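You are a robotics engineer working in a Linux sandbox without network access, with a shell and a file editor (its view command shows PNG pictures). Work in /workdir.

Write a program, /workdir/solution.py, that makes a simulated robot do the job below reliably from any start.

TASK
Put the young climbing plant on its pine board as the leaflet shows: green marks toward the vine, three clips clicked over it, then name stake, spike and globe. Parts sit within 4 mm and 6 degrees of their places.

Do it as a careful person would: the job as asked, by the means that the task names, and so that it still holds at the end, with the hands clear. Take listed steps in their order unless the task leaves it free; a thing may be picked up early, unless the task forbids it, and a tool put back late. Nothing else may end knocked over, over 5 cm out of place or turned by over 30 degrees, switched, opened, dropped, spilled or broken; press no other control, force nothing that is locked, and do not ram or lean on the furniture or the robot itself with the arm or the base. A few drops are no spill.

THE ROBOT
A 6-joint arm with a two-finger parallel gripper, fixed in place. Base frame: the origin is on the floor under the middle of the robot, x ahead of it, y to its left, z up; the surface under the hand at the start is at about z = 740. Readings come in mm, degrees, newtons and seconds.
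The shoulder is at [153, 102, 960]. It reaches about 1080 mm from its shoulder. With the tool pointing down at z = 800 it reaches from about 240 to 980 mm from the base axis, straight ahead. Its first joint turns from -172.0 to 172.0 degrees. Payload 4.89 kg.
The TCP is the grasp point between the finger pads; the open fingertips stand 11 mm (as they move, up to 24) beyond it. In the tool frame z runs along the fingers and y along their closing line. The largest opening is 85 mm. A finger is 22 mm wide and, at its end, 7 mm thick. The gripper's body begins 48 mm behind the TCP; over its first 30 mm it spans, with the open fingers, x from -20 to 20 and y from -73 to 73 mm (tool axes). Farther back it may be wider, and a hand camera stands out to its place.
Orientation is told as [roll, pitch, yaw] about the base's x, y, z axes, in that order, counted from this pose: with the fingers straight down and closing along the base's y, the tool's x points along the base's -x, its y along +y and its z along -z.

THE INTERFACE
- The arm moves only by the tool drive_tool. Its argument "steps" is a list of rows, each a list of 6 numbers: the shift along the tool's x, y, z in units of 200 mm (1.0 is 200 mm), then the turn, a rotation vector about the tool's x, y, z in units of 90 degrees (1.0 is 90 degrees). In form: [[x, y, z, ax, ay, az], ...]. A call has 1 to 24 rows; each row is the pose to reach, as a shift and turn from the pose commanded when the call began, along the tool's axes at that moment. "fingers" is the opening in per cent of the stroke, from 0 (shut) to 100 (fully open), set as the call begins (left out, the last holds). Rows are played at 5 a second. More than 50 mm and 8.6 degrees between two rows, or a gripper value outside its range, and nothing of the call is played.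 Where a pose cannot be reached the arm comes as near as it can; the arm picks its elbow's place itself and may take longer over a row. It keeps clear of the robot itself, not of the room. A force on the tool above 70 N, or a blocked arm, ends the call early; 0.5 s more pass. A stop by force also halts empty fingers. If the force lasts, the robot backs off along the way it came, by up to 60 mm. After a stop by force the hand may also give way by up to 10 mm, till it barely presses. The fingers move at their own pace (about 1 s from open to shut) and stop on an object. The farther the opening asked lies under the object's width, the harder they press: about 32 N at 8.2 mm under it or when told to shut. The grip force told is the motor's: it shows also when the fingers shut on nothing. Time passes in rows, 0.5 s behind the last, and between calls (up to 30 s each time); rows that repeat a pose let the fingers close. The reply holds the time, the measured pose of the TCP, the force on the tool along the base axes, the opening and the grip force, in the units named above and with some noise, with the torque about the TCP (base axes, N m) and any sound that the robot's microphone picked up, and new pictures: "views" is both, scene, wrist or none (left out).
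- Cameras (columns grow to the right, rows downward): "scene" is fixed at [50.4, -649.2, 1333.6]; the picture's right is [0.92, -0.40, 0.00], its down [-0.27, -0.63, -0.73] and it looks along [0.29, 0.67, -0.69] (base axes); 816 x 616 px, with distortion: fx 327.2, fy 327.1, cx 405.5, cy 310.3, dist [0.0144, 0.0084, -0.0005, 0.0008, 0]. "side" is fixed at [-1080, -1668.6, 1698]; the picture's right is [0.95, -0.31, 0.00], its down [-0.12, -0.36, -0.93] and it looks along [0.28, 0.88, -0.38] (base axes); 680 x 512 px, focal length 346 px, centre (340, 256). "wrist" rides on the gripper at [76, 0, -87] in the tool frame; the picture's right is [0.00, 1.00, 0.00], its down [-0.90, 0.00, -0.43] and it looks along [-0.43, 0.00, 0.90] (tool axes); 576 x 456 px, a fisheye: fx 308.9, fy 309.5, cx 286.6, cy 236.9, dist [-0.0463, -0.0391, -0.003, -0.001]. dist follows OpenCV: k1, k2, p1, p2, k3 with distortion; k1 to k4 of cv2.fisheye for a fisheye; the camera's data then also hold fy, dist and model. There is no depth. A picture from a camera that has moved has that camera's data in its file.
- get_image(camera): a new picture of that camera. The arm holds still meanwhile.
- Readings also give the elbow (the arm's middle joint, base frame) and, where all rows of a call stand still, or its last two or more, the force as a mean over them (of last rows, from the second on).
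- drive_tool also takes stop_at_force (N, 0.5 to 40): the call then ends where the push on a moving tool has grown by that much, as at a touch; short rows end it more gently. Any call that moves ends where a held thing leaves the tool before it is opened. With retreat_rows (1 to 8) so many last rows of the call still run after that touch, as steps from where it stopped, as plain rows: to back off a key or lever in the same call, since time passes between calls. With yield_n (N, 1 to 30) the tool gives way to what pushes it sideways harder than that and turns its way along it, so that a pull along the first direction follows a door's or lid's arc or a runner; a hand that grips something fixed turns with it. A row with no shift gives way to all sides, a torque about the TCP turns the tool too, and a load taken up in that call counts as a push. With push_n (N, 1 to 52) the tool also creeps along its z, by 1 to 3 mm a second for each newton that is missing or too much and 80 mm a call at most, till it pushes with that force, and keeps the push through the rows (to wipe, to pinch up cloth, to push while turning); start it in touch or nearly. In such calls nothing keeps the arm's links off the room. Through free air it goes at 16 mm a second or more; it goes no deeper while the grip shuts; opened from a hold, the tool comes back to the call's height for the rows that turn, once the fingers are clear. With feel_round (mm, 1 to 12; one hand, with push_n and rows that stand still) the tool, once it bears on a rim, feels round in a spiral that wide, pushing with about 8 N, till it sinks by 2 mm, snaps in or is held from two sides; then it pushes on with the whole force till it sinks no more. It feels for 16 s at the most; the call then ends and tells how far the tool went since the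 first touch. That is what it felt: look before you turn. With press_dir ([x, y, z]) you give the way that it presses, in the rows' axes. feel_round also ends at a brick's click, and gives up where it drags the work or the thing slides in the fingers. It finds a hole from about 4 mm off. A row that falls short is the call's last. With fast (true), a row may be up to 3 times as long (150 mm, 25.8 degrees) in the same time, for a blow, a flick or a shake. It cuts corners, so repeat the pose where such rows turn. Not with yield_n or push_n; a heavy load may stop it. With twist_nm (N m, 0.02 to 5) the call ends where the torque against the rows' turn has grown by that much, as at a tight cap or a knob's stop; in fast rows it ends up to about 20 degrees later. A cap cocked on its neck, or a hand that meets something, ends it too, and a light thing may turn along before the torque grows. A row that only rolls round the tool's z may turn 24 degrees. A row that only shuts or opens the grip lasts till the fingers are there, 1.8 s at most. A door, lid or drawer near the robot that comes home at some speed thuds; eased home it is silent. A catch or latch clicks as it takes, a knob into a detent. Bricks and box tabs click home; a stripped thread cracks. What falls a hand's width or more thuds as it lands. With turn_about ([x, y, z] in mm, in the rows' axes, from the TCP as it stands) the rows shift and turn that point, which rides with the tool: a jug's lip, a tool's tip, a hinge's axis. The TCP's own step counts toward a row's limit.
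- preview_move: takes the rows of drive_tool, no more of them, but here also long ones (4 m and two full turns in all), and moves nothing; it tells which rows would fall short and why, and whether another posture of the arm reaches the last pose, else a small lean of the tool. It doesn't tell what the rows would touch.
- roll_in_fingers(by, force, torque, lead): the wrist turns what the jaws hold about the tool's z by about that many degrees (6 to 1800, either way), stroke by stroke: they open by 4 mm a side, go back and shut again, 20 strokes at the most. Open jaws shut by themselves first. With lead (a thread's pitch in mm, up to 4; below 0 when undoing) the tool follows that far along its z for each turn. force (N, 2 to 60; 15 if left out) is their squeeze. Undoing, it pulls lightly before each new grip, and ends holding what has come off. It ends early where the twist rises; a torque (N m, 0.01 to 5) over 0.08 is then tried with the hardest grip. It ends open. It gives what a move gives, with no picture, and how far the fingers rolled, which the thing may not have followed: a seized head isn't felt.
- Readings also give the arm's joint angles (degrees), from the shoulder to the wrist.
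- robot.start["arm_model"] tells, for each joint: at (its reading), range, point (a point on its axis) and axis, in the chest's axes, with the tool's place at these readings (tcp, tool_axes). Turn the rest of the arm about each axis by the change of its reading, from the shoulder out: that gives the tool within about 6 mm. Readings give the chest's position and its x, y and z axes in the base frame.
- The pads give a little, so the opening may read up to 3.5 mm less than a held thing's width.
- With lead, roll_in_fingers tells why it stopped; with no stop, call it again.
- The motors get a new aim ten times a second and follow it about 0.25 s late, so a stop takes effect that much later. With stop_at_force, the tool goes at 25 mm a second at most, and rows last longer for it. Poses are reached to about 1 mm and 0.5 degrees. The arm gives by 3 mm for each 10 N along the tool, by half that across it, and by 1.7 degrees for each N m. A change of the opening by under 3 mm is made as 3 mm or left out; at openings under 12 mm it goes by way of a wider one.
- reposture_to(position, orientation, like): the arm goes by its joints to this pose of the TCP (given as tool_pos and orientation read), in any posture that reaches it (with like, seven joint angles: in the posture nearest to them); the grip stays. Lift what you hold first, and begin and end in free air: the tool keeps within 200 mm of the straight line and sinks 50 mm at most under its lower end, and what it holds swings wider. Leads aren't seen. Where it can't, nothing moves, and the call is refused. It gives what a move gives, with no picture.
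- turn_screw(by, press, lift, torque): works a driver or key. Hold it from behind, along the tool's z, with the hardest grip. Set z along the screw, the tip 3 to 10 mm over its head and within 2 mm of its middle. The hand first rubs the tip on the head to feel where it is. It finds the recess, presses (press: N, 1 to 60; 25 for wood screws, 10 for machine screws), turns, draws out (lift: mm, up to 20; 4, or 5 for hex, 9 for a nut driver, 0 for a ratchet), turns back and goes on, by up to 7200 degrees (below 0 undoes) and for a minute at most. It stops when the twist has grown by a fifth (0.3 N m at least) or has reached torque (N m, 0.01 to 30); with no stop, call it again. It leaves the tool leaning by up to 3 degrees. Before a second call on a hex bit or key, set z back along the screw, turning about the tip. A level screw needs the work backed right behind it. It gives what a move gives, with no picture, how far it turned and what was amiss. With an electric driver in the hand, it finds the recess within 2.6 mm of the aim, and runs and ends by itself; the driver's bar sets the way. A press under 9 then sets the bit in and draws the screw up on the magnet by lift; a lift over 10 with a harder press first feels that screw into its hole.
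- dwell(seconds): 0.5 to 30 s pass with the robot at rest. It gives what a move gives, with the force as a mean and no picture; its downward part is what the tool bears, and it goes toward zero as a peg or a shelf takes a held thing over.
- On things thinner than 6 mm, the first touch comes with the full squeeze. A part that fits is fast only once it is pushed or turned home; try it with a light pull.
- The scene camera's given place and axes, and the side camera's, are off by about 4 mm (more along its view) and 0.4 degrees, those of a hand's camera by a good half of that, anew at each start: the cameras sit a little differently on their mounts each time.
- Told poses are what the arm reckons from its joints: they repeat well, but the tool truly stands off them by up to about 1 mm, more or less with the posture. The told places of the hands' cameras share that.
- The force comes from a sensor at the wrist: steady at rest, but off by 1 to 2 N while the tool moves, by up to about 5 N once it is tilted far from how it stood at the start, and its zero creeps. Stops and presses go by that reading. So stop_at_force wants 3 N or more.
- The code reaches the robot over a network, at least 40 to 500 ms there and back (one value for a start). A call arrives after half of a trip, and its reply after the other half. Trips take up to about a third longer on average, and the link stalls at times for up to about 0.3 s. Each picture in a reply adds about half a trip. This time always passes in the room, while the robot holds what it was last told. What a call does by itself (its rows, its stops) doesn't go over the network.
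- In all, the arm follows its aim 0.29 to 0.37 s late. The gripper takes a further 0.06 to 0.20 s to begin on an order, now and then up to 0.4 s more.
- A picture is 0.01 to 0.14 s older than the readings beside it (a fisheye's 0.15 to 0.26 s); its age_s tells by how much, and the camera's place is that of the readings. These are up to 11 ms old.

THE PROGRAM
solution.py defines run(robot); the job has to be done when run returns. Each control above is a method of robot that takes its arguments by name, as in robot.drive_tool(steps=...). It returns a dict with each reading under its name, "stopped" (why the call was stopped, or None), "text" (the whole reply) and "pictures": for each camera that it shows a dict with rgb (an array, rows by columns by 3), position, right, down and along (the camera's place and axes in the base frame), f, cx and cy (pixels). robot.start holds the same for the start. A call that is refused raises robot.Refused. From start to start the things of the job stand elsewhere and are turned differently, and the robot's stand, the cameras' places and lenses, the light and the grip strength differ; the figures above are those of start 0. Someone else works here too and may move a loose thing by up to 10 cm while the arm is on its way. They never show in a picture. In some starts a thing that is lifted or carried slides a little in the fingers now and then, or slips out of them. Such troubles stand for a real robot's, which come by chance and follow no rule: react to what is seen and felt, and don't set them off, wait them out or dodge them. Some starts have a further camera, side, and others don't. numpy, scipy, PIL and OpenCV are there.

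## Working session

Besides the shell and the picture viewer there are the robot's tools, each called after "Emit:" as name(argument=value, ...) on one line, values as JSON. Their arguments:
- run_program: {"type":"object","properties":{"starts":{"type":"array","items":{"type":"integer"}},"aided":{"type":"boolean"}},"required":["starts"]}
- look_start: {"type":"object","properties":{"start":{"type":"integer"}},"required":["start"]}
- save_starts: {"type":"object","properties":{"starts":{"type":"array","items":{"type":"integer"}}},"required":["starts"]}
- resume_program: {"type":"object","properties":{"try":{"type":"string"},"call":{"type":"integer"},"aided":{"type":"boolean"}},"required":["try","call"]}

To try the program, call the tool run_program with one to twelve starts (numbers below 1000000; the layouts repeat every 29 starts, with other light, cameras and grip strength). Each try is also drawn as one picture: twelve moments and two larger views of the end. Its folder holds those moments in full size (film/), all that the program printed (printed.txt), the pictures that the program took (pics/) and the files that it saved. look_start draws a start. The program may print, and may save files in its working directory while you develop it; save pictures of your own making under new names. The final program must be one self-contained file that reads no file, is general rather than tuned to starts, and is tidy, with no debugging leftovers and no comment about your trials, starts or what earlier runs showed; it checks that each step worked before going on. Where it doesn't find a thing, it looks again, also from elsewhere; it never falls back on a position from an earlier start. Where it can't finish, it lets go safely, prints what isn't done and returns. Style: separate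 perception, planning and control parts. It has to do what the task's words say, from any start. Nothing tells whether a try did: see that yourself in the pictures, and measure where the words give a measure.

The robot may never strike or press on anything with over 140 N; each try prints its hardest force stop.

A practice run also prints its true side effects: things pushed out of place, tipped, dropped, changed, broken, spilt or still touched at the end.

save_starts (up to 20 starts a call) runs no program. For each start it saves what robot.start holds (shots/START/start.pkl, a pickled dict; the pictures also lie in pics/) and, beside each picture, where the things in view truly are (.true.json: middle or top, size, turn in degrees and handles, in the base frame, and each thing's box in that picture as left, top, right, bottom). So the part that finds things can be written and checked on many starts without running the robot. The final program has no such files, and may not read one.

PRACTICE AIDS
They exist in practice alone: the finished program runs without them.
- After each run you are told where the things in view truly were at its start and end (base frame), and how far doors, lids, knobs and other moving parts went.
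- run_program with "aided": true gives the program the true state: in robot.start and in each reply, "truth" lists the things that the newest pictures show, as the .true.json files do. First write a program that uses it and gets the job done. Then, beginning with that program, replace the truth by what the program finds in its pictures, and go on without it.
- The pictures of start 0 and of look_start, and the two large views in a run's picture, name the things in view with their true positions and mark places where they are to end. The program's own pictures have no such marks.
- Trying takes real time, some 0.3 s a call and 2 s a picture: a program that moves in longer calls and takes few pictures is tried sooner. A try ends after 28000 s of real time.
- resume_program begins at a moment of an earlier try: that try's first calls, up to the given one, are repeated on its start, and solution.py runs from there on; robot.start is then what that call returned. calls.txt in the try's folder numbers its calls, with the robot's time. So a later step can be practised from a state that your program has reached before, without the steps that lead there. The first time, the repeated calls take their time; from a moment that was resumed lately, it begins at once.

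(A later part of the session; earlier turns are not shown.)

```bash
cd /workdir && cat src/70_handling.py
```

```text
# ======================================================================================
# Control: looking, picking and placing
# ======================================================================================

# Views for a close look: distance, heading and lean. The heading counts from a part's own where it has a front.
CLOSE_VIEWS = {"pot": [(220, 30, 0), (200, -50, 20)], "board": [(260, 0, 0)], "plant": [(250, 35, 25)],
               "clip": [(190, 0, -10)], "stake": [(190, -40, 20), (190, 40, 20)],
               "spike": [(210, 40, 10)], "globe": [(220, 40, 10)]}
# Views for a second look at a part in the pot; the heading counts from the pot's.
SIDE_VIEWS = [(215, 45, 35), (215, -45, 35)]
# Headings, from its bearing, and leans of the views round a spot where a part may lie in any way.
ROUND_VIEWS = [(65, 20), (0, -15), (-65, 20)]
SOIL_VIEWS = [(50, 35), (0, 20), (-50, 35)]


class Handler:
    """Moves the hand about, keeps the scene up to date from its camera, and picks and places parts."""

    def __init__(self, robot):
        self.arm = Arm(robot)
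        self.planner = Planner(Kinematics(robot.start))
        self.scene = Scene()
        self.origin, self.last_known, self.missed = None, {}, []
        self.lens = Lens(self.arm.pose.inverse() @ camera_pose(robot.start["pictures"]["wrist"]))

    @property
    def world(self):
        """The planner, up to date with the scene."""
        self.planner.learn(self.scene)
        return self.planner

    @property
    def known_world(self):
        """A planner that takes no heed of parts that are unaccounted for."""
        world = self.world.supposing(self.world.load)
        world.floor = MAT_TOP
        return world

    def travel(self, goal, opening=None):
        """Goes to a pose round the obstacles. False where there is no way."""
        narrowing = opening is not None and opening < self.arm.opening - 1
        if narrowing:
            self.arm.grip(opening)
        if self.world.floor > max(MAT_TOP, self.arm.aim.p[2] - 30):
            self.rise()
        rows = self.world.path(self.arm.aim, goal, max(self.arm.opening, opening or 0))
        if rows is None:
            return False
        options = {} if opening is None or narrowing else {"fingers": opening / 0.85}
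        if not self.arm.play(rows + [goal], **options):
            raise Trouble("the arm was held up")
        return True

    def rise(self):
        """Takes the hand up above everything, as straight as the known obstacles allow."""
        world, aim = self.known_world, self.arm.aim
        for reach, swing in ((np.clip(flat(aim.p), 400, 620), 0), (480, 0), (480, -25), (480, 25)):
            yaw = bearing(aim.p) + swing
            goal = Pose(reach * heading(yaw) + 1260 * Z, tool_axes(yaw))
            rows = world.room(goal, self.arm.opening) > 20 and world.path(aim, goal, self.arm.opening)
            if rows and self.arm.play(rows + [goal]):
                return
        raise Trouble("found no way up")

    def back_out(self):
        """Goes back the way it came till the hand has room."""
        world = self.known_world
        self.arm.retrace(lambda pose: world.room(pose, self.arm.opening, plenty=13) > 12)

    def withdraw(self):
        """Draws the hand slowly out from under whatever may lean on it."""
        goal = withdrawal(self.known_world, self.arm.aim, self.arm.opening)
        if goal is None:
            self.back_out()
        else:
            self.arm.line(goal, 12, stop_at_force=7)

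    def shed_plant(self):
        """Rises over an open part of the mat, and lays the plant down there for as long as it comes up on the hand."""
        arm, world = self.arm, self.known_world
        for high, low, aside in shedding_ways(world):
            up = arm.aim.shifted(170 * Z)
            if world.room_along([arm.aim, up, up], arm.opening) > 0:
                arm.line(up, 12)
            arm.play(world.path(arm.aim, high, arm.opening) or [], 15)
            first = arm.picture("scene"), arm.pose.p
            arm.line(arm.aim.shifted(120 * Z), 15)
            if not leaves_move_along(first, (arm.picture("scene"), arm.pose.p)):
                return
            arm.line(low, 12, stop_at_force=7)
            arm.line(Pose((*aside.p[:2], arm.aim.p[2]), aside.R), 12, stop_at_force=7, fingers=100 * (arm.opening < 40))

    def look(self, target=None):
        """A picture from here, in which the held part is refitted and the other parts are checked."""
        view = View(self.arm.picture(), self.lens, self.arm.pose, self.arm.opening)
        if self.scene.held:
            self.scene.weigh(view)
        if self.scene.mat is not None:
            self.scene.follow(view, target)
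        return view

    def look_at(self, point, distance, yaw, lean, target=None):
        """A picture of a point from the best free viewpoint near the wished one; None where there is none."""
        opening = None if self.scene.held else 85
        poses = viewpoints(self.world, point, distance, yaw, lean, opening or self.arm.opening)
        poses = (pose for pose in poses if target in (None, "pot") or self.scene.in_sight(target, pose(CAMERA_PLACE), point))
        for pose in itertools.islice(poses, 4):
            if self.travel(pose, opening):
                return self.look(target)
        return None

    def survey(self, swing=0.0):
        """Pictures of the whole mat from above."""
        mat = self.scene.mat
        sides = sorted((-300, -100, 100, 300), reverse=bool(mat.local(self.arm.aim.p)[1] > 0))
        views = [self.look_at(mat((130, side, 0)), 530, mat.yaw + swing, 0) for side in sides]
        return [view for view in views if view]

    def look_round(self, name, point):
        """Pictures of a point from three sides, past what may hide it."""
        distance, pot = 190 + 0.8 * SHAPES[kind_of(name)].reach, self.scene.poses.get("pot")
        on_pot = name != "pot" and pot is not None and flat(point - pot.p) < POT_RADIUS and point[2] > pot.p[2] + SOIL - 20
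        wishes = [(distance, (pot.yaw if on_pot else bearing(point)) + yaw, lean) for yaw, lean in (SOIL_VIEWS if on_pot else ROUND_VIEWS)]
        views = [self.look_at(point, *wish, name) or self.look_at(point, *wish) for wish in wishes]
        return [view for view in views if view]

    def search(self, name):
        """Finds a part anywhere on the bench, first where it was lost, and from other directions while it stays hidden."""
        lost = self.last_known.pop(name, None)
        for swing in (0, -40, 40):
            views = self.survey(swing)
            if lost is not None and not swing:
                views += self.look_round(name, lost)
            if views and self.scene.refind(name, views, [None] if lost is None else [lost, None]):
                return
        raise Trouble(f"could not find the {name}")

    def look_closely(self, name):
        """The usual close pictures of a part, and whether they all show it at its believed pose."""
        scene, views = self.scene, []
        in_pot = name in scene.potted or name == "pot" and scene.potted
        for distance, yaw, lean in SIDE_VIEWS if in_pot else CLOSE_VIEWS[kind_of(name)]:
            pose, point = scene.poses["pot" if in_pot else name], scene.landmark(name)
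            front = pose.yaw if in_pot or name in ("plant", "stake") and pose.tilt < 30 else bearing(point)
            view = self.look_at(point, distance, front + yaw, lean, name)
            if view is not None:
                views.append(view)
                if not scene.track(name, views):
                    return [view], False
        return views, bool(views)

    def locate(self, name, thorough=False):
        """Close pictures that agree on where a part is; follows it where it has been moved or has fallen."""
        scene = self.scene
        for _ in range(5):
            if name not in scene.poses:
                self.search(name)
            point = scene.landmark(name)
            views, seen = self.look_closely(name)
            if seen and scene.is_plain(name) and not thorough:
                return views
            if name in scene.potted:
                scene.potted.remove(name)
            if not seen and views and scene.find(name, views, point) and flat(scene.landmark(name) - point) > 12:
                continue
            views += self.look_round(name, point)
            share = scene.shares[name] if views and scene.track(name, views) else 0.0
            if not (views and scene.refind(name, views, [point], share)):
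                self.search(name)
            elif flat(scene.landmark(name) - point) < 50:
                return views
        raise Trouble(f"could not get a clear look at the {name}")

    def options(self, name, grasps):
        """Ways to take a part; one in the pot only as it was put in."""
        part = self.scene.poses[name]
        if name not in self.scene.potted:
            return pick_options(self.world, name, part, grasps)
        front = seat_of(name, self.scene.poses).R[:, 0]
        return [option for option in pick_options(self.world, name, part, grasps, PARTS) if (part @ option[0]).R[:, 0] @ front > 0.97]

    def pick(self, name, views, options):
        """Grasps and lifts a part. False, with the hand clear and empty, where it wasn't there as expected."""
        scene, arm = self.scene, self.arm
        for stance, grasp, _ in sorted(options, key=lambda option: self.missed.count(option[1]) // 2)[:4]:
            planned = scene.poses[name]
            if self.travel(planned @ stance @ grasp.standoff, grasp.spread):
                break
        else:
            raise Trouble(f"found no way to the {name}")
        if not scene.track(name, views + [self.look(name)], 3.0):
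            self.missed.append(grasp)
            return False
        if planned.gap_to(scene.poses[name])[0] > 6:
            return False
        part, standoff = scene.poses[name] @ stance, arm.aim
        tool = part @ grasp.pose
        if self.world.supposing(**{name: None}).room(tool, grasp.spread, ["floor", *scene.potted, "pot"]) < 0:
            return False
        arm.settle(tool.toward(part @ grasp.standoff, 0.35))
        arm.line(tool.backed(-grasp.dip), 5, stop_at_force=5)
        if arm.pose.gap_to(tool)[0] > 3 or not -grasp.give < arm.grip(grasp.shut) - grasp.width < 2.5:
            self.missed.append(grasp)
            arm.grip(grasp.spread)
            arm.line(standoff, 12)
            return False
        self.missed.clear()
        arm.watch_grip(grasp.shut, grasp.width - grasp.give)
        scene.lifted(name, grasp.pose.inverse(), grasp in GRASPS["clip"])
        self.origin = part
        if not arm.line(lift_of(self.world, arm.aim, upward_of(name, part), arm.opening), 10):
            raise Trouble(f"the {name} did not come up")
        self.look()
        return True

    def take(self, name):
        """Picks a part up in a grasp that can seat it, first shifting it or its neighbour where need be."""
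        misses = 0
        for _ in range(7):
            views = self.locate(name, thorough=misses > 1)
            seat = seat_of(name, self.scene.poses)
            options = self.options(name, [grasp for grasp in GRASPS[kind_of(name)] if entry_room(self.world, name, seat, grasp) > 0])
            if best_room(options) < ROOMY and self.make_room(name, best_room(options), views):
                continue
            if not options:
                raise Trouble(f"the {name} cannot be grasped where it is")
            if self.pick(name, views, options):
                return
            misses += 1
        raise Trouble(f"could not pick up the {name}")

    def make_room(self, name, room, views=None):
        """Tries to move a hemmed-in or fallen part, or else its neighbour, to a better place. False where that would not help."""
        scene = self.scene
        other = name not in scene.potted and part_to_shift(self.world, name, scene.loose, room)
        if other:
            views = views if views and other == name else self.locate(other)
            options = shifting_options(self.world, other, scene.poses[other])
            if options and self.pick(other, views, options):
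                self.set_aside()
        return bool(other)

    def set_aside(self):
        """Stands the held part up, or lays it on a free spot, or else back where it was."""
        scene, name = self.scene, self.scene.held
        seats = (seat for ready in ((True, False) if name == "plant" else (True,))
                 for seat in itertools.islice(standing_seats(self.world, name, scene.hold, self.arm.opening, ready), 6))
        seat = next((seat for seat in seats if self.travel(self.tool_for(seat @ STOWING.outside[0]))), None)
        if seat and self.insert(STOWING, functools.partial(self.sight_stand, scene.mat.inverse() @ seat), potted=False):
            return
        spots = free_spots(self.world, scene.poses["pot"], name, scene.hold, self.arm.opening) if kind_of(name) in STANCES else ()
        if not any(self.put_down(spot) for spot in itertools.chain(itertools.islice(spots, 6), [self.origin])):
            raise Trouble(f"found no place to put down the {name}")

    def sight_stand(self, stand, view):
        """A seat in a holder on the mat, from a fresh fit of that holder."""
        self.scene.fit_holders(view, self.scene.mat(stand.p))
        return self.scene.mat @ stand

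    def put_down(self, spot):
        """Lowers the held part till it bears, and lets go. False where the way isn't free."""
        scene, arm = self.scene, self.arm
        upward = upward_of(scene.held, spot)
        if not self.travel(self.tool_for(spot.shifted(50 * upward))):
            return False
        self.look()
        if self.world.supposing().room(self.tool_for(spot), arm.opening + 14, ["floor"]) < 1:
            return False
        arm.settle(self.tool_for(spot.shifted(35 * upward)))
        arm.line(self.tool_for(spot), 5, stop_at_force=4)
        arm.release(arm.opening + 14)
        scene.released(arm.pose @ scene.hold)
        arm.line(arm.aim.backed(55), 12)
        return True

    def tool_for(self, part):
        """The tool pose that brings the held part to a pose."""
        return part @ self.scene.hold.inverse()

    def insert(self, entry, sight, potted=True):
        """From the first pose of an entry, leads the held part to the seat that `sight` gives, and lets go of it there.

        False where it does not go in.
        """
        scene, arm = self.scene, self.arm
        seat = sight(self.look())
        if not self.can_lead(seat, entry):
            return False
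        for pose in entry.outside[1:]:
            arm.settle(self.tool_for(seat @ pose))
        for nudge in entry.nudges:
            seat = sight(self.look())
            if not self.can_lead(seat, entry):
                return False
            passed = [self.tool_for(seat @ entry.outside[-1].shifted(nudge))]
            arm.settle(passed[0])
            for pose in entry.inside:
                if not arm.line(self.tool_for(seat @ pose.shifted(nudge)), 4, stop_at_force=4.5):
                    break
                passed.append(arm.aim)
            if self.is_home(seat, entry, sight):
                part = arm.pose @ scene.hold
                arm.release(arm.opening + entry.slack)
                scene.released(part, potted)
                arm.line(entry.way_out(arm.aim, seat), 12)
                return True
            for pose in passed[::-1]:
                arm.line(pose, 6)
        return False

    def can_lead(self, seat, entry):
        """Whether the arm's links stay free on the way to a seat, the way the part now sits in the fingers."""
        world = self.world.supposing()
        tools = [self.tool_for(seat @ pose) for pose in (entry.outside[-1], entry.inside[-1])]
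        return all(world.kin.joints(tool, 4) is not None
                   and world.room(tool, self.arm.opening, list(world.things), world.kin.joints(tool, 4), 1) > 0 for tool in tools)

    def is_home(self, seat, entry, sight):
        """Whether the held part has gone deep enough; a clip is looked at for that."""
        if self.scene.held not in CLIPS:
            return entry.home[0] < seat.local((self.arm.pose @ self.scene.hold).p)[2] < entry.home[1]
        x, y, z = sight(self.look()).local((self.arm.pose @ self.scene.hold).p)
        return x > -4.5 and abs(y) < 2 and abs(z) < 3
```

```bash
cd /workdir && cat src/90_job.py; ls runs | tail -30; ls runs/063_start100 runs/063_start100/pics | head -80
```

```text
# ======================================================================================
# The job
# ======================================================================================

class Job(Handler):
    """The steps of the leaflet, each checked before the next."""

    def __init__(self, robot):
        super().__init__(robot)
        self.done, self.trouble = [], None

    def find_bench(self):
        """Rises above everything and finds the mat and the parts."""
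        arm, scene, views = self.arm, self.scene, []
        arm.line(Pose((*arm.aim.p[:2], max(1200, arm.aim.p[2])), arm.aim.R), 30, fingers=100)
        first = float(np.clip(bearing(arm.aim.p), -35, 55))
        for yaw in [first] + sorted((-40, 10, 60), key=lambda yaw: abs(yaw - first))[1:]:
            if self.travel(Pose(500 * heading(yaw) + 1260 * Z, tool_axes(yaw))):
                views.append(self.look())
                mat, score = find_mat(views)
                if score > 0.7:
                    break
        if not views or score < 0.35:
            raise Trouble("could not find the mat")
        self.lens.cast = colour_cast(views, mat)
        scene.mat = mat
        views = self.survey()
        self.lens.centre_on_pads(views)
        scene.fit_mat(views, 12.0)
        self.lens.cast = colour_cast(views, scene.mat)
        scene.leaflet = find_leaflet(views, scene.mat)
        missing = [name for name in PARTS if not scene.find(name, views)]
        for name in missing:
            if name in UNSEEN_FLOORS:
                self.search(name)
        self.locate("pot")

    def turn_pot(self):
        """Turns the pot by its rim till the arm can reach every step of the job."""
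        arm, scene = self.arm, self.scene
        for leeway in (4, 4, 3, 2, 1, 0):
            pot = scene.poses["pot"]
            goal = best_pot_pose(self.world, pot)
            shift, turn = pot.gap_to(goal)
            if shift < 8 and (turn < 1.5 or turn < 4 and stays_in_reach(self.world, pot, leeway)):
                return
            stroke = rim_stroke(self.world, pot, goal)
            if stroke is None or not self.travel(stroke[0].backed(55), RIM_SPREAD):
                raise Trouble("found no way to turn the pot")
            if scene.track("pot", [self.look("pot")]) and pot.gap_to(scene.poses["pot"])[0] < 4:
                arm.line(stroke[0], 6, stop_at_force=5)
                if 2 < arm.grip(0) < 9:
                    held = arm.pose.inverse() @ pot
                    arm.play(stroke[1:] + stroke[-1:])
                    scene.place("pot", arm.pose @ held)
                arm.grip(RIM_SPREAD)
                arm.line(arm.aim.backed(55), 15)
            self.locate("pot")
        raise Trouble("the pot would not turn")

    def clear_round_pot(self):
        """Moves those parts into the open that would be hard to take once board and plant stand in the pot."""
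        poses = self.scene.poses
        for name in CLIPS + ROUND:
            for _ in range(3):
                if name not in poses or flat(poses[name].p - poses["pot"].p) > 260:
                    break
                room = best_room(pick_options(once_planted(self.world, poses["pot"]), name, poses[name], GRASPS[kind_of(name)]))
                if room >= ROOMY or not self.make_room(name, room):
                    break

    def sight_seat(self, name, view):
        """The seat of a part, from a fresh fit of what it goes into; the pot can only be fitted from above its soil."""
        scene, parent = self.scene, parent_of(name)
        seen = not overlooks(view.tool, scene.poses["pot"]) or scene.track("pot", [view], 3.0)
        if parent != "pot":
            seen = scene.track(parent, [view], 4.0)
        if not seen:
            raise Moved(f"the {parent} is not where it was")
        return seat_of(name, scene.poses)

    def seat(self, name):
        """Takes a part, puts it in its place and looks whether it sits there; a crooked one is set a second time."""
        scene, entry = self.scene, ENTRIES[kind_of(name)]
        for again in (False, True):
            if name in scene.potted and self.sits(name):
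                return
            if scene.held != name:
                self.take(name)
            if not overlooks(self.tool_for(seat_of(name, scene.poses) @ entry.outside[0]), scene.poses["pot"]):
                self.locate("pot")
            if not self.travel(self.tool_for(seat_of(name, scene.poses) @ entry.outside[0])):
                raise Trouble(f"found no way to bring the {name} to the pot")
            if not self.insert(entry, functools.partial(self.sight_seat, name)):
                raise Trouble(f"the {name} does not go in")
        if not self.sits(name):
            print(f"The {name} may sit crooked.")

    def sits(self, name):
        """Whether a part that has been let go in the pot is within its tolerance, by one view or, in doubt, by more."""
        scene, views = self.scene, []
        for wish in [None] + SIDE_VIEWS:
            view = self.look(name) if wish is None else self.look_at(scene.landmark(name), wish[0], scene.poses["pot"].yaw + wish[1], wish[2], name)
            if view is None:
                continue
            scene.track("pot", [view], 3.0)
            if parent_of(name) != "pot":
                scene.track(parent_of(name), [view], 4.0)
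            if scene.track(name, views + [view]):
                views.append(view)
                shift, turn = misfit(name, scene.poses)
                if name in CLIPS + ROUND or shift < 3.8 and turn < (3.5 if len(views) == 1 else 5.0):
                    return True
        if not views:
            self.last_known[name] = scene.landmark(name)
            scene.forget(name)
            raise Trouble(f"the {name} is not in its place")
        return False

    def easiest_clip(self, name):
        """Gives the name of the next clip to the loose one that is easiest to take."""
        def ease(other):
            rooms = [[room for _, _, room in self.options(other, grasps)] for grasps in (GRASPS["clip"], SHIFTING_GRASPS["clip"][:6])]
            return 2 * min(max(rooms[0], default=0), 10) + min(max(rooms[1], default=0), 10)

        loose = [other for other in CLIPS if other in self.scene.poses and other not in self.scene.potted]
        if name in loose:
            self.scene.swap(name, max(loose, key=ease))

    def click(self, name):
        """Squeezes a seated clip and the board together till the clip snaps home."""
        scene, pinch = self.scene, PINCHES[name]
        for checked in (False, True, True):
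            standoffs = (pinch.standoff, pinch.pose.backed(42), pinch.pose.backed(32))
            if not any(self.travel(seat_of(name, scene.poses) @ standoff, pinch.spread) for standoff in standoffs):
                raise Trouble(f"found no way to squeeze {name}")
            view = self.look()
            self.sight_seat(name, view)
            if (scene.track(name, [view], 3.0) or checked) and self.squeeze(pinch_pose(name, scene.poses), pinch):
                return scene.place(name, seat_of(name, scene.poses))
            self.sits(name)
        raise Trouble(f"{name} did not click")

    def squeeze(self, tool, pinch):
        """Goes in from the standoff, squeezes harder step by step and comes out again. Whether a snap was heard."""
        arm = self.arm
        standoff, heard = arm.aim, len(arm.sounds)
        arm.settle(tool.backed(30))
        arm.line(tool, 5, stop_at_force=5)
        for depth in (3.5, 7, 10.5, 14) if arm.pose.gap_to(tool)[0] < 3 else ():
            if not arm.has_heard("snap", heard):
                arm.grip(pinch.width - depth)
        arm.grip(pinch.spread)
        arm.line(standoff, 12)
        return arm.has_heard("snap", heard)

    def fit_clip(self, name):
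        if name not in self.scene.potted:
            if self.scene.held != name:
                self.easiest_clip(name)
            self.seat(name)
        self.click(name)

    def attempt(self, label, step, *names):
        """Runs a step; after trouble, gets clear and runs it again."""
        for _ in range(5):
            try:
                self.recover()
                step(*names)
                self.done.append(label)
                return
            except Trouble as trouble:
                print(f"{label}: {trouble}")
                self.trouble = trouble
        raise self.trouble

    def recover(self):
        """Gets clear after trouble, if there was any, and brings the scene up to date."""
        scene, trouble, self.trouble = self.scene, self.trouble, None
        if trouble is None:
            return
        if isinstance(trouble, Dropped):
            return self.get_clear_of_dropped()
        self.back_out()
        if "pot" in scene.poses and (isinstance(trouble, Moved) or not scene.held):
            self.locate("pot")
            if isinstance(trouble, Moved) and assembly_room(self.world, scene.poses["pot"]) < 0:
                if scene.held:
                    self.set_aside()
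                self.turn_pot()

    def get_clear_of_dropped(self):
        """Draws the hand away from a part that has left the fingers, and notes where to look for that."""
        arm, scene, name = self.arm, self.scene, self.scene.held
        last = arm.pose @ scene.hold
        seat = seat_of(name, scene.poses) if parent_of(name) in scene.poses else None
        seated = seat is not None and flat(last.p - seat.p) < 6
        scene.released(seat if seated else None, seated)
        middle = last(SHAPES[kind_of(name)].centre)
        over_pot = flat(middle - scene.poses["pot"].p) < POT_RADIUS
        self.last_known[name] = np.append(middle[:2], MAT_TOP + 30 + SOIL * over_pot)
        if name in ("board", "plant") and not seated:
            self.withdraw()
            if name == "plant":
                self.shed_plant()
        else:
            arm.grip(GRASPS[kind_of(name)][0].width + ENTRIES[kind_of(name)].slack)
            self.back_out()

    def work(self):
        self.attempt("look", self.find_bench)
        self.attempt("pot", self.turn_pot)
        self.attempt("clearing", self.clear_round_pot)
        for name in PARTS[1:]:
            self.attempt(name, self.fit_clip if name in CLIPS else self.seat, name)

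    def let_go(self):
        """Lowers the held part where it is till it bears, and opens the fingers."""
        arm = self.arm
        arm.line(Pose((*arm.aim.p[:2], MAT_TOP), arm.aim.R), 5, stop_at_force=4)
        arm.release(arm.opening + 14)
        self.scene.released(arm.pose @ self.scene.hold)
        self.back_out()

    def stand_clear(self):
        """Puts down whatever is still held, and takes the hand up and away."""
        first = self.get_clear_of_dropped if isinstance(self.trouble, Dropped) else self.back_out
        self.trouble = None
        for step, holding in ((first, False), (self.set_aside, True), (self.let_go, True), (self.rise, False)):
            try:
                if self.scene.held or not holding:
                    step()
            except Dropped:
                self.scene.released(None)
            except Trouble as trouble:
                print(f"Standing clear: {trouble}")


def run(robot):
    job = Job(robot)
    try:
        job.work()
    except Trouble:
        print("Not done:", ", ".join(name for name in PARTS[1:] if name not in job.done))
    job.stand_clear()
054_start23
054_start24
055_start23
056_start23
057_start25
057_start26
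057_start27
057_start28
058_start0
058_start10
058_start2
058_start21
058_start23
058_start24
059_start1
060_start7
061_start0
062_start23
063_start100
063_start101
063_start102
063_start103
063_start104
063_start105
063_start106
063_start107
063_start108
063_start109
063_start110
063_start111
runs/063_start100:
calls.txt
film
film.png
meta.pkl
pics
printed.txt
solution.py

runs/063_start100/pics:
000_scene.json
000_scene.png
000_side.json
000_side.png
000_wrist.json
000_wrist.png
003_wrist.json
003_wrist.png
006_wrist.json
006_wrist.png
008_wrist.json
008_wrist.png
011_wrist.json
011_wrist.png
013_wrist.json
013_wrist.png
016_wrist.json
016_wrist.png
018_wrist.json
018_wrist.png
025_wrist.json
025_wrist.png
037_wrist.json
037_wrist.png
039_wrist.json
039_wrist.png
043_wrist.json
043_wrist.png
046_wrist.json
046_wrist.png
048_wrist.json
048_wrist.png
052_wrist.json
052_wrist.png
058_wrist.json
058_wrist.png
066_wrist.json
066_wrist.png
070_wrist.json
070_wrist.png
081_wrist.json
081_wrist.png
085_wrist.json
085_wrist.png
093_wrist.json
093_wrist.png
095_wrist.json
095_wrist.png
104_wrist.json
104_wrist.png
109_wrist.json
109_wrist.png
117_wrist.json
117_wrist.png
121_wrist.json
121_wrist.png
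125_wrist.json
125_wrist.png
134_wrist.json
134_wrist.png
136_wrist.json
136_wrist.png
140_wrist.json
140_wrist.png
148_wrist.json
148_wrist.png
150_wrist.json
150_wrist.png
155_wrist.json
155_wrist.png
```

```bash
cd /workdir && cat src/30_vision.py src/35_search.py
```

```text
# ======================================================================================
# Perception: pictures, colours and the fitting of shapes
# ======================================================================================

def ramp(value, zero, one):
    return np.clip((value - zero) / (one - zero), 0, 1)


# How well a shade fits a material, from its logarithmic brightness, warmth and greenness beside the grey mat's.
MATERIALS = {
    "green": lambda light, warm, green: ramp(green, 0.05, 0.17),
    "blue": lambda light, warm, green: ramp(warm, -0.07, -0.2),
    "clay": lambda light, warm, green: ramp(0.35 * warm - green, 0.0, 0.3),
    "red": lambda light, warm, green: np.maximum(ramp(0.1 * warm - green, 0.06, 0.11), ramp(warm, 0.7, 0.95)),
    "plastic": lambda light, warm, green: ramp(green - 0.3 * np.maximum(warm, 0), 0.04, 0.14),
    "grey": lambda light, warm, green: ramp(np.hypot(warm, 2 * green), 0.22, 0.08),
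    "wood": lambda light, warm, green: ramp(warm, 0.12, 0.3) * ramp(green, 0.2, 0.1),
    "pale": lambda light, warm, green: ramp(light, -0.15, 0.3) * ramp(warm, 0.3, 0.1) * ramp(green, 0.15, 0.05),
    "dark": lambda light, warm, green: ramp(light, -0.35, -0.7) * ramp(warm, 0.5, 0.25) * ramp(green, 0.15, 0.05),
    "hole": lambda light, warm, green: ramp(light, -0.8, -1.5),
    "soil": lambda light, warm, green: np.maximum(ramp(light, -0.25, -0.65), ramp(warm, 0.3, 0.5)),
}
SEE_THROUGH = ("hole", "soil")


def camera_pose(picture):
    left, _, right = np.linalg.svd(np.column_stack([picture[axis] for axis in ("right", "down", "along")]))
    return Pose(picture["position"], left @ right)


def leaves_move_along(before, after):
    """Whether leaves go along with the hand, from two pictures of a fixed camera, each with the place of the hand."""
    masks, places = [], []
    for picture, point in (before, after):
        shades = np.log(cv2.GaussianBlur(np.array(picture["rgb"], np.float32), (0, 0), 1.0) + 14)
        excess = shades[..., 1:2] - shades[..., ::2]
        local = camera_pose(picture).local(point - 110 * Z)
        places.append(picture["f"] * local[:2] / local[2] + (picture["cx"], picture["cy"]))
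        near = cv2.circle(np.zeros(shades.shape[:2]), tuple(places[-1].astype(int).tolist()), int(290 * picture["f"] / local[2]), 1, -1)
        masks.append(near * np.all(excess > np.median(excess, axis=(0, 1)) + (0.06, 0.1), axis=2))
    gone, come = (mask * (1 - cv2.dilate(other, np.ones((5, 5)))) for mask, other in (masks, masks[::-1]))
    return np.sum(gone * ndimage.shift(cv2.dilate(come, np.ones((9, 9))), (places[0] - places[1])[::-1], order=0)) > 30


class Lens:
    """What the hand camera has learnt about itself: where it sits on the tool, and its colour cast."""

    def __init__(self, mount):
        self.mount = mount
        self.cast = np.zeros(3, np.float32)

    def centre_on_pads(self, views):
        """Shifts the mount so that the open finger pads are seen where they are."""
        errors = []
        for view in map(copy.copy, views):
            view.screens = []
            pads = fit_shape(SHAPES["open pads"], [view], view.tool, (4, 4, 4, 0.01, 0.01, 0.01), slack=4.0)
            if pads.share > 0.5:
                errors.append(view.tool.local(pads.pose.p))
        if errors:
            self.mount = self.mount.shifted(-np.median(errors, axis=0))


class View:
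    """A picture of the hand camera, and where it was taken."""

    FIELD = 56.0

    def __init__(self, picture, lens, tool, opening):
        self.lens, self.tool = lens, Pose(tool.p, camera_pose(picture).R @ lens.mount.R.T)
        self.screens = [(Hand.at(opening).shape, self.tool)]
        self.focal = np.array([picture["f"], picture["fy"]])
        self.centre = np.array([picture["cx"], picture["cy"]])
        self.dist = np.r_[np.array(picture["dist"])[::-1], 1.0]
        self.rgb = cv2.GaussianBlur(np.array(picture["rgb"], np.float32), (0, 0), 0.6)
        height, width = self.rgb.shape[:2]
        self.level = float(np.median(np.log(self.rgb[height // 10:height * 6 // 10:3, width // 6:-width // 6:3].mean(axis=2) + 14)))
        self._open = None

    @property
    def pose(self):
        return self.tool @ self.lens.mount

    def pixels(self, local):
        """Where points, given in the camera's frame, appear in the picture."""
        off = np.hypot(local[..., 0], local[..., 1]) + 1e-9
        angle = np.minimum(np.arctan2(off, local[..., 2]), 1.15)
        return local[..., :2] * (angle * np.polyval(self.dist, angle * angle) / off)[..., None] * self.focal + self.centre

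    def project(self, points):
        return self.pixels(self.pose.local(points))

    def covers(self, pixels, border=4.0):
        angle = math.radians(self.FIELD)
        radius = self.focal[0] * angle * np.polyval(self.dist, angle * angle)
        size = np.array(self.rgb.shape[1::-1]) - 1
        return (np.all((pixels > border) & (pixels < size - border), axis=-1)
                & (np.linalg.norm(pixels - self.centre, axis=-1) < radius - border))

    @property
    def open_area(self):
        """A mask of the pixels that show the room, and not the hand or what it holds."""
        if self._open is None:
            rows, columns = np.indices(self.rgb.shape[:2])
            mask = self.covers(np.dstack([columns, rows])).astype(np.uint8)
            for shape, place in self.screens:
                for corners in shape.corners:
                    cv2.fillConvexPoly(mask, cv2.convexHull(self.project(place(corners)).astype(np.int32)), 0)
            self._open = cv2.erode(mask, np.ones((7, 7), np.uint8)).astype(np.float32)
        return self._open

    def free_depth(self, things, blinding):
        """For each pixel, how far one sees before a known thing is in the way; 0 where that is of a blinding material."""
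        depth = np.full(self.rgb.shape[:2], 9000, np.float32)
        pieces = [(self.pose.local(place(corners)), material in blinding)
                  for shape, place in things for corners, material in zip(shape.corners, shape.materials)]
        for local, blind in sorted(pieces, key=lambda piece: -np.linalg.norm(piece[0], axis=1).max()):
            outline = cv2.convexHull(self.pixels(local).astype(np.int32))
            cv2.fillConvexPoly(depth, outline, 0.0 if blind else np.linalg.norm(local, axis=1).mean())
        return cv2.erode(depth, np.ones((3, 3))) * self.open_area

    @staticmethod
    def read(image, pixels):
        pixels = pixels.astype(np.float32)
        return cv2.remap(image, pixels[..., 0], pixels[..., 1], cv2.INTER_LINEAR)

    def shade(self, rgb):
        red, green, blue = np.moveaxis(np.log(rgb + 14) - self.lens.cast, -1, 0)
        return (red + green + blue) / 3 - self.level, red - blue, green - (red + blue) / 2

    def edges(self, pixels, normals, materials, creases, reach):
        """For each expected edge point: offsets along its normal at which the picture has an edge, and their merit."""
        steps = np.arange(-reach - 2, reach + 2.1, 0.5)
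        line = pixels[:, None] + steps[:, None] * normals[:, None]
        side = normals[:, None, ::-1] * (1, -1)
        profile = sum(self.read(self.rgb, line + k * side) for k in (-1, 0, 1)) / 3
        slope = np.linalg.norm(profile[:, 2:] - profile[:, :-2], axis=2)
        before, here, after = slope[:, 2:-4], slope[:, 3:-3], slope[:, 4:-2]
        offsets = steps[4:-4] + 0.25 * np.clip((after - before) / np.maximum(2 * here - before - after, 1e-6), -1, 1)
        contrast = here / (profile[:, 4:-4].mean(axis=2) + 40)
        merit = ((here >= before) & (here > after)) * ramp(contrast, 0.02, 0.1)
        shades = self.shade(profile)
        for material in set(materials):
            rows = materials == material
            likeness = MATERIALS[material](*(shade[rows] for shade in shades))
            inside, outside = likeness[:, :-8], likeness[:, 8:]
            if material == "pale":
                fitting = 0.5 * ramp(shades[2][rows, :-8], 0.15, 0.05) * (1 + ramp(inside - outside, -0.1, 0.1))
            else:
                fitting = np.sqrt(inside) * (0.15 + 0.85 * ramp(inside - outside, -0.05, 0.3))
            merit[rows] *= np.where(creases[rows, None], 0.5 * np.sqrt(inside * outside), fitting)
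        best = np.argsort(-merit, axis=1)[:, :6]
        return np.take_along_axis(offsets, best, 1), np.take_along_axis(merit, best, 1)


class Shape:
    """Convex pieces of known materials, whose edges can be looked for in pictures."""

    def __init__(self, pieces):
        planes, edges, self.first = [], [], []
        for index, (_, corners) in enumerate(pieces):
            hull = ConvexHull(corners)
            self.first.append(sum(map(len, planes)))
            planes.append(hull.equations[np.unique(hull.equations.round(4), axis=0, return_index=True)[1]])
            for face, others in enumerate(hull.neighbors):
                for k, other in enumerate(others):
                    normals = hull.equations[[face, other], :3]
                    if other > face and normals[0] @ normals[1] < 0.9999:
                        edges.append(np.r_[corners[np.delete(hull.simplices[face], k)].ravel(), normals.ravel(), index])
        edges = np.array(edges)
        self.planes = np.vstack(planes)
        self.ends, self.normals = edges[:, :6].reshape(-1, 2, 3), edges[:, 6:12].reshape(-1, 2, 3)
        self.owner = edges[:, 12].astype(int)
        self.materials = np.array([material for material, _ in pieces])
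        self.solid = ~np.isin(self.materials, SEE_THROUGH)
        self.corners = [corners for _, corners in pieces]
        corners = np.vstack(self.corners)
        self.centre = (corners.min(axis=0) + corners.max(axis=0)) / 2
        self.reach = np.linalg.norm(corners - self.centre, axis=1).max()

    def lead(self, eye, points):
        """For each point and piece: how far before the point its line of sight enters the piece, or -inf."""
        far = np.linalg.norm(points - eye, axis=1, keepdims=True)
        rate = (((points - eye) / far) @ self.planes[:, :3].T).astype(np.float32) + np.float32(1e-9)
        meet = -(self.planes[:, :3] @ eye + self.planes[:, 3]).astype(np.float32) / rate
        enter = np.maximum.reduceat(np.where(rate < 0, meet, 0), self.first, axis=1)
        leave = np.minimum.reduceat(np.where(rate > 0, meet, np.inf), self.first, axis=1)
        return np.where(enter < leave, far - enter, -np.inf)

    def hides(self, eye, points, slack=1.5):
        hidden = np.zeros(len(points), bool)
        rays = unit(points - eye)
        passing = np.linalg.norm(np.cross(rays, self.centre - eye), axis=1) < self.reach
        if passing.any():
            hidden[passing] = (self.lead(eye, points[passing])[:, self.solid] > slack).any(axis=1)
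        return hidden

    def outline(self, eye, step):
        """Points on the edges seen from the eye, their outward directions, materials, and which are mere creases."""
        facing = np.einsum("ijk,ik->ij", self.normals, unit(eye - self.ends.mean(axis=1)))
        rim = facing[:, 0] * facing[:, 1] < 0
        sharp = np.sum(self.normals[:, 0] * self.normals[:, 1], axis=1) < 0.5
        crease = (facing.min(axis=1) > 0.25) & sharp & np.isin(self.materials[self.owner], ("green", "clay"))
        chosen = np.flatnonzero((rim | crease) & np.isin(self.materials[self.owner], list(MATERIALS)))
        lengths = np.linalg.norm(self.ends[chosen, 1] - self.ends[chosen, 0], axis=1)
        stations = np.cumsum(lengths)
        marks = np.arange(step / 2, stations[-1], step)
        index = np.searchsorted(stations, marks)
        share = np.clip((stations[index] - marks) / lengths[index], 0.1, 0.9)[:, None]
        edge = chosen[index]
        run = self.ends[edge, 1] - self.ends[edge, 0]
        points = self.ends[edge, 0] + share * run
        across = np.cross(unit(run), unit(points - eye))
        sidelong = np.linalg.norm(across, axis=1) > 0.3
        outward = unit(across) * np.sign(np.sum(across * self.normals[edge].sum(axis=1), axis=1) + 1e-9)[:, None]
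        materials, crease = self.materials[self.owner[edge]], crease[edge]
        lead = self.lead(eye, points + 0.35 * outward)
        alike = (lead > -np.inf) & (self.materials == materials[:, None])
        shown = np.where(crease, ~(lead[:, self.solid] > 1.5).any(axis=1), ~(alike | (lead > 2.0) & self.solid).any(axis=1))
        for face in (0, 1):
            beside = points[crease] + 0.3 * self.normals[edge[crease], face] - 0.3 * self.normals[edge[crease], 1 - face]
            shown[crease] &= ~self.hides(eye, beside, 0.0)
        shown &= sidelong
        return points[shown], outward[shown], materials[shown], crease[shown]


SHAPES = {name: Shape(pieces) for name, pieces in PIECES.items()}


class Sighting:
    """A fitted pose, the share of its expected edges that were found, and how many were in view: per view and in all."""

    def __init__(self, pose, matches):
        self.pose = pose
        self.shares = np.array([match.share() if match.count else 0.0 for match in matches])
        self.counts = np.array([match.count for match in matches])
        weights = self.counts * [match.breadth() if match.count else 0.0 for match in matches]
        self.count = int(weights.sum())
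        self.share = float(self.shares @ weights / max(weights.sum(), 1))


class Matches:
    """The edges of a shape that one view should show, and the edges that it does show near them."""

    def __init__(self, view, shape, pose, screens, reach):
        eye = view.pose.p
        scale = np.linalg.norm(eye - pose(shape.centre)) / view.focal[0]
        points, outward, materials, creases = shape.outline(pose.local(eye), max(2.5 * scale, shape.reach / 45))
        world, outward = pose(points), outward @ pose.R.T
        pixels = view.project(world)
        shown = view.covers(pixels)
        for screen, place in view.screens + screens:
            for side in (-1.2, 1.2):
                shown[shown] = ~screen.hides(place.local(eye), place.local(world[shown] + side * scale * outward[shown]), 3.0)
        self.view, self.outline, self.points, self.pixels = view, pixels, points[shown], pixels[shown]
        self.count = len(self.points)
        if self.count:
            along = np.cross(unit(world - eye), outward)[shown]
            tangents = unit(view.project(world[shown] + 0.1 * along) - self.pixels)[:, ::-1] * (1, -1)
            sense = np.sum(tangents * (view.project(world[shown] + 0.1 * outward[shown]) - self.pixels), axis=1)
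            self.normals = tangents * np.sign(sense)[:, None]
            self.materials, self.creases = materials[shown], creases[shown]
            self.offsets, self.merits = view.edges(self.pixels, self.normals, self.materials, self.creases, reach)

    def shifts(self, pose):
        """How far the edge points move along their normals with the shape placed so."""
        return np.sum((self.view.project(pose(self.points)) - self.pixels) * self.normals, axis=1)

    def pull(self, shifts, spread):
        """The gap from each edge point to the edges near it, and the trust in that gap."""
        gaps = self.offsets - shifts[:, None]
        weights = self.merits * np.exp(-0.5 * (gaps / spread) ** 2)
        total = weights.sum(axis=1)
        return np.sum(weights * gaps, axis=1) / (total + 1e-9), total / (total + 0.25)

    def breadth(self):
        """How far the view counts as evidence: little where the shape is a mere line, which any edge would match."""
        return max(float(ramp(min(cv2.minAreaRect(self.outline.astype(np.float32))[1]), 3, 8)), 0.25)

    def share(self):
        found = ((np.abs(self.offsets) < 1.2) * ramp(self.merits, 0.05, 0.3)).max(axis=1)
        return float(np.average(found, weights=np.where(self.creases, 0.2, 1.0)))


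def fit_shape(shape, views, guess, freedom, screens=(), slack=4.0, frame=None):
    """Moves a shape from its guessed pose till its edges lie on those in the views.

    `freedom` tells how far it may stray along and about the axes of `frame`, `slack` how far off its edges may be.
    """
    frame = frame or guess
    held = frame.inverse() @ guess
    prior, state = np.array(freedom, float), np.zeros(6)

    def spread_in(view, size):
        return float(np.clip(size * view.focal[0] / np.linalg.norm(view.pose.p - guess(shape.centre)), 0.7, 14.0))

    for size in [slack * 0.45 ** k for k in range(6) if slack * 0.45 ** k > 0.6] + [min(slack, 0.35), 0.0]:
        pose = frame.nudged(state) @ held
        matches = [Matches(view, shape, pose, list(screens), math.ceil(2.2 * spread_in(view, size))) for view in views]
        seen = [match for match in matches if match.count]
        if not seen or not size:
            break
        nudged = [frame.nudged(state + 0.05 * axis) @ held for axis in np.eye(6)]
        rates = [np.column_stack([match.shifts(other) for other in nudged]) / 0.05 for match in seen]
        step = np.zeros(6)
        for narrowing in np.geomspace(1.0, 0.5, 8):
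            normal, right = np.diag(prior ** -2.0), -(state + step) / prior ** 2
            for match, rate in zip(seen, rates):
                spread = spread_in(match.view, size * narrowing)
                gaps, trust = match.pull(rate @ step, spread)
                weights = trust * min(1.0, 80 / match.count) / (0.5 * spread + 0.2) ** 2
                normal, right = normal + (rate.T * weights) @ rate, right + (rate.T * weights) @ gaps
            step += np.linalg.solve(normal, right)
        state += step
    return Sighting(pose, matches)


# ======================================================================================
# Perception: searching the bench
# ======================================================================================

def mirrored(points):
    return np.vstack([points, np.multiply(points, (1, -1, 1))])


def along_board(levels, side):
    return mirrored([(-6, side, level) for level in levels])


# Clues to a part: a material, points of the part that should show it, and points that should not.
PLAIN_STRETCHES = (10, 25, 70, 115, 180, 250, 320, 370, 393)
SPIKE_CORE = [(0, 0, z) for z in (12, 26, 40, 58, 66, 74)]
CLUES = {
    "pot": [("soil", ring_points(62, SOIL, 12), ring_points(92, SOIL, 12)),
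            ("hole", np.vstack([ring_points(17, SOIL, 6, (-16, 0)), mirrored([(30, 10, SOIL), (30, 3, SOIL)]),
                                ring_points(6, SOIL, 3, (-28.6, -47.2)), [(-30, 47.2, SOIL)]]),
             mirrored([(-54, 12, SOIL), (50, 12, SOIL), (30, 36, SOIL), (0, 45, SOIL)]))],
    "board": [("plastic", along_board(NOTCHES, 6), along_board(np.add.outer(NOTCHES, (-15, 15)).ravel(), 6)),
              ("pale", along_board(PLAIN_STRETCHES, 5), along_board(PLAIN_STRETCHES, 24)),
              ("pale", along_board((8, 392), 3), along_board((-12, 412), 3))],
    "plant": [("dark", ring_points(16, 50, 6, (-4, 0)), ring_points(38, 50, 8)),
              ("green", [(36, 0, z) for z in (110, 150, 190)] + [leaf_lines(leaf)[0][4] for leaf in LEAVES],
               mirrored([(36, 18, 130), (36, 20, 200), (-10, 0, 50)]))],
    "clip": [("plastic", mirrored([(-18, 3, 7), (-12, 3, 7), (-6, 3, 7), (-3, 11, 7), (3, 13, 7), (11, 15, 7), (18, 15, 7)]),
              mirrored([(8, 3, 7), (17, 6, 7), (-16, 14, 7), (-28, 2, 7), (28, 14, 7), (8, 24, 7)]))],
    "stake": [("pale", mirrored([(0, 19, 84), (0, 19, 64), (0, 8, 84), (0, 2, 50), (0, 2, 30), (0, 2, 10)]),
               mirrored([(0, 30, 74), (0, 12, 95), (0, 16, 52), (0, 13, 30), (0, 12, 8), (0, 2, -7)]))],
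    "spike": [("clay", np.vstack([ring_points(12, 78, 8), SPIKE_CORE[:3]]), ring_points(24, 70, 8)),
              ("hole", ring_points(3, 78, 3), ring_points(12.5, 78, 8))],
    "lying spike": [(material, SPIKE_CORE + [(0, 9, 66), (0, -9, 66)],
                     mirrored([(0, 14, 12), (0, 19, 40), (0, 23, 66), (0, 5, 87)])) for material in ("clay", "red")],
    "globe": [("blue", np.vstack([ring_points(17, 72, 8), [(0, 0, 72), (0, 0, 15), (0, 0, 35)]]), ring_points(33, 72, 8))],
}
# The ways a part can rest on the bench: its pose, the steps of heading worth trying, and its clues.
RESTS = {
    "pot": [(Pose(), 7.5, CLUES["pot"])],
    "board": [(Pose((-200, 0, 18), rot_y(90)), 2.0, CLUES["board"])],
    "plant": [(Pose(), 6.0, CLUES["plant"])],
    "clip": [(Pose((0, 0, 7)), 7.5, CLUES["clip"])],
    "stake": [(Pose((-44, 0, 4.25), rot_y(72.8) @ rot_z(-90)), 6.0, CLUES["stake"]), (Pose((-44, 0, 1), rot_y(90)), 6.0, CLUES["stake"])],
    "spike": [(Pose(), 360, CLUES["spike"]), (Pose((-39, 0, 4), rot_y(79)), 7.5, CLUES["lying spike"])],
    "globe": [(Pose(), 360, CLUES["globe"]), (Pose((-48, 0, 5), rot_y(75)), 7.5, CLUES["globe"])],
}


def ground(spots):
    """The bench's height under points given in the mat's frame, eased over the mat's edge."""
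    return -MAT_THICK * ramp((np.abs(spots[..., :2]) - MAT_HALF).max(axis=-1), -6, 14)


class Chart:
    """A patch of the bench seen from above, pieced together from several views."""

    def __init__(self, views, frame, middle, half, step, things=(), stepped=True):
        self.views, self.frame, self.step = views, frame, step
        self.depths = [view.free_depth(things, ("print",)) for view in views]
        axes = [np.arange(m - h, m + h + step / 2, step) for m, h in zip(middle, half)]
        self.spots = np.stack(np.meshgrid(*axes, [0.0], indexing="ij"), axis=-1)[:, :, 0]
        if stepped:
            self.spots[..., 2] = ground(self.spots)
        self._shades = {}

    def layer(self, rule, height):
        """The mean of a rule over the views at a height above the bench, and where there was any view."""
        if height not in self._shades:
            points, self._shades[height] = self.frame(self.spots + height * Z).astype(np.float32), []
            for view, depth in zip(self.views, self.depths):
                local = view.pose.local(points)
                pixels, far = view.pixels(local), np.linalg.norm(local, axis=-1)
                weight = (view.read(view.open_area, pixels) > 0.9) * (far < view.read(depth, pixels) + 25) * (300 / far) ** 3
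                self._shades[height].append((view.shade(view.read(view.rgb, pixels)), weight.astype(np.float32)))
        total = sum(weight for _, weight in self._shades[height])
        return sum(rule(*shade) * weight for shade, weight in self._shades[height]) / (total + 1e-6), total > 0

    def shifted(self, layer, by):
        """For each spot, the layer's value at a given offset from it."""
        move = np.array([[1, 0, -round(by[1] / self.step)], [0, 1, -round(by[0] / self.step)]], np.float32)
        return cv2.warpAffine(layer, move, layer.shape[::-1], flags=cv2.INTER_NEAREST)

    def guesses(self, kind, count):
        """The likeliest poses of a part for each way it can rest, with their scores, best first."""
        layers, options = {}, []
        for rest, turn, clues in RESTS[kind]:
            best = np.full(self.spots.shape[:2], -np.inf, np.float32)
            yaws = np.zeros_like(best)
            for yaw in np.arange(0, 360, turn):
                score = np.zeros_like(best)
                for material, inside, outside in clues:
                    for points, sign in ((inside, 1), (outside, -1)):
                        for point in rest(points) @ rot_z(yaw).T:
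                            key = material, 6 * round(max(point[2], 0) / 6)
                            if key not in layers:
                                layers[key] = self.layer(MATERIALS[material], key[1])[0].astype(np.float32)
                            score += self.shifted(layers[key], point) * (sign / len(points) / len(clues))
                yaws[score > best] = yaw
                best = np.maximum(best, score)
            for _ in range(count):
                index = np.unravel_index(np.argmax(best), best.shape)
                spot = self.spots[index]
                options.append((float(best[index]), self.frame @ Pose.upright(*spot, yaws[index]) @ rest))
                best[np.linalg.norm(self.spots - spot, axis=-1) < 16] = -np.inf
        return sorted(options, key=lambda option: -option[0])


def find_mat(views):
    """The pose of the grey mat on the wooden bench, x away from the robot, and how much of its rim shows."""
    chart = Chart(views, Pose((0, 0, MAT_TOP)), (450, 0), (800, 1200), 8.0, stepped=False)
    warmth, seen = chart.layer(lambda light, warm, green: warm, 0)
    warmth, seen = warmth.astype(np.float32), seen.astype(np.float32)
    corners = np.array([(1, 1), (-1, 1), (-1, -1), (1, -1), (1, 1)]) * MAT_HALF
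    rim = spaced(corners, 45.0)[:-1]
    outward = np.sign(rim) * (np.abs(rim) >= np.subtract(MAT_HALF, 1))
    best = (-math.inf, None)
    for yaw in np.arange(0, 180, 1.5):
        turn, score = rot_z(yaw)[:2, :2], 0.0
        for inner, outer in zip((rim - 16 * outward) @ turn.T, (rim + 12 * outward) @ turn.T):
            step = np.clip(chart.shifted(warmth, outer) - chart.shifted(warmth, inner), -0.2, 0.2)
            score = score + step * chart.shifted(seen, inner) * chart.shifted(seen, outer) / (0.2 * len(rim))
        index = np.unravel_index(np.argmax(score), score.shape)
        if score[index] > best[0]:
            centre = chart.frame(chart.spots[index])
            best = float(score[index]), Pose.upright(*centre, yaw if heading(yaw) @ centre > 0 else yaw - 180)
    return best[1], best[0]


def find_leaflet(views, mat):
    """The middle of the lower edge of the leaflet that leans behind the mat, x away from the mat; None where it doesn't show."""
    chart = Chart(views, mat, (280, -80), (160, 480), 4.0)
    wood, seen = (layer.astype(np.float32) for layer in chart.layer(MATERIALS["wood"], 0))
    edge = [((-8, y, 0), (10, y, 0)) for y in np.linspace(-200, 200, 21)]
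    edge += [((10, side * 226, 0), (10, side * 194, 0)) for side in (-1, 1)] * 3
    best = (0.45, None)
    for yaw in np.arange(-20, 21, 1.5):
        score = sum((chart.shifted(wood, outer) - chart.shifted(wood, inner)) * chart.shifted(seen, inner)
                    for outer, inner in np.array(edge) @ rot_z(yaw).T) / len(edge)
        index = np.unravel_index(np.argmax(score), score.shape)
        if score[index] > best[0]:
            best = float(score[index]), mat @ Pose.upright(*chart.spots[index], yaw)
    return best[1]


def colour_cast(views, mat):
    """The tint that the camera gives to the grey mat."""
    points, shades = mat(box_points((-140, -400, 0), (140, 400, 0), 20.0))[None], []
    for view in views:
        pixels = view.project(points)
        shades.append(np.log(view.read(view.rgb, pixels)[view.read(view.open_area, pixels) > 0.9] + 14))
    shades = np.vstack(shades)
    return np.median(shades - shades.mean(axis=1, keepdims=True), axis=0)
```

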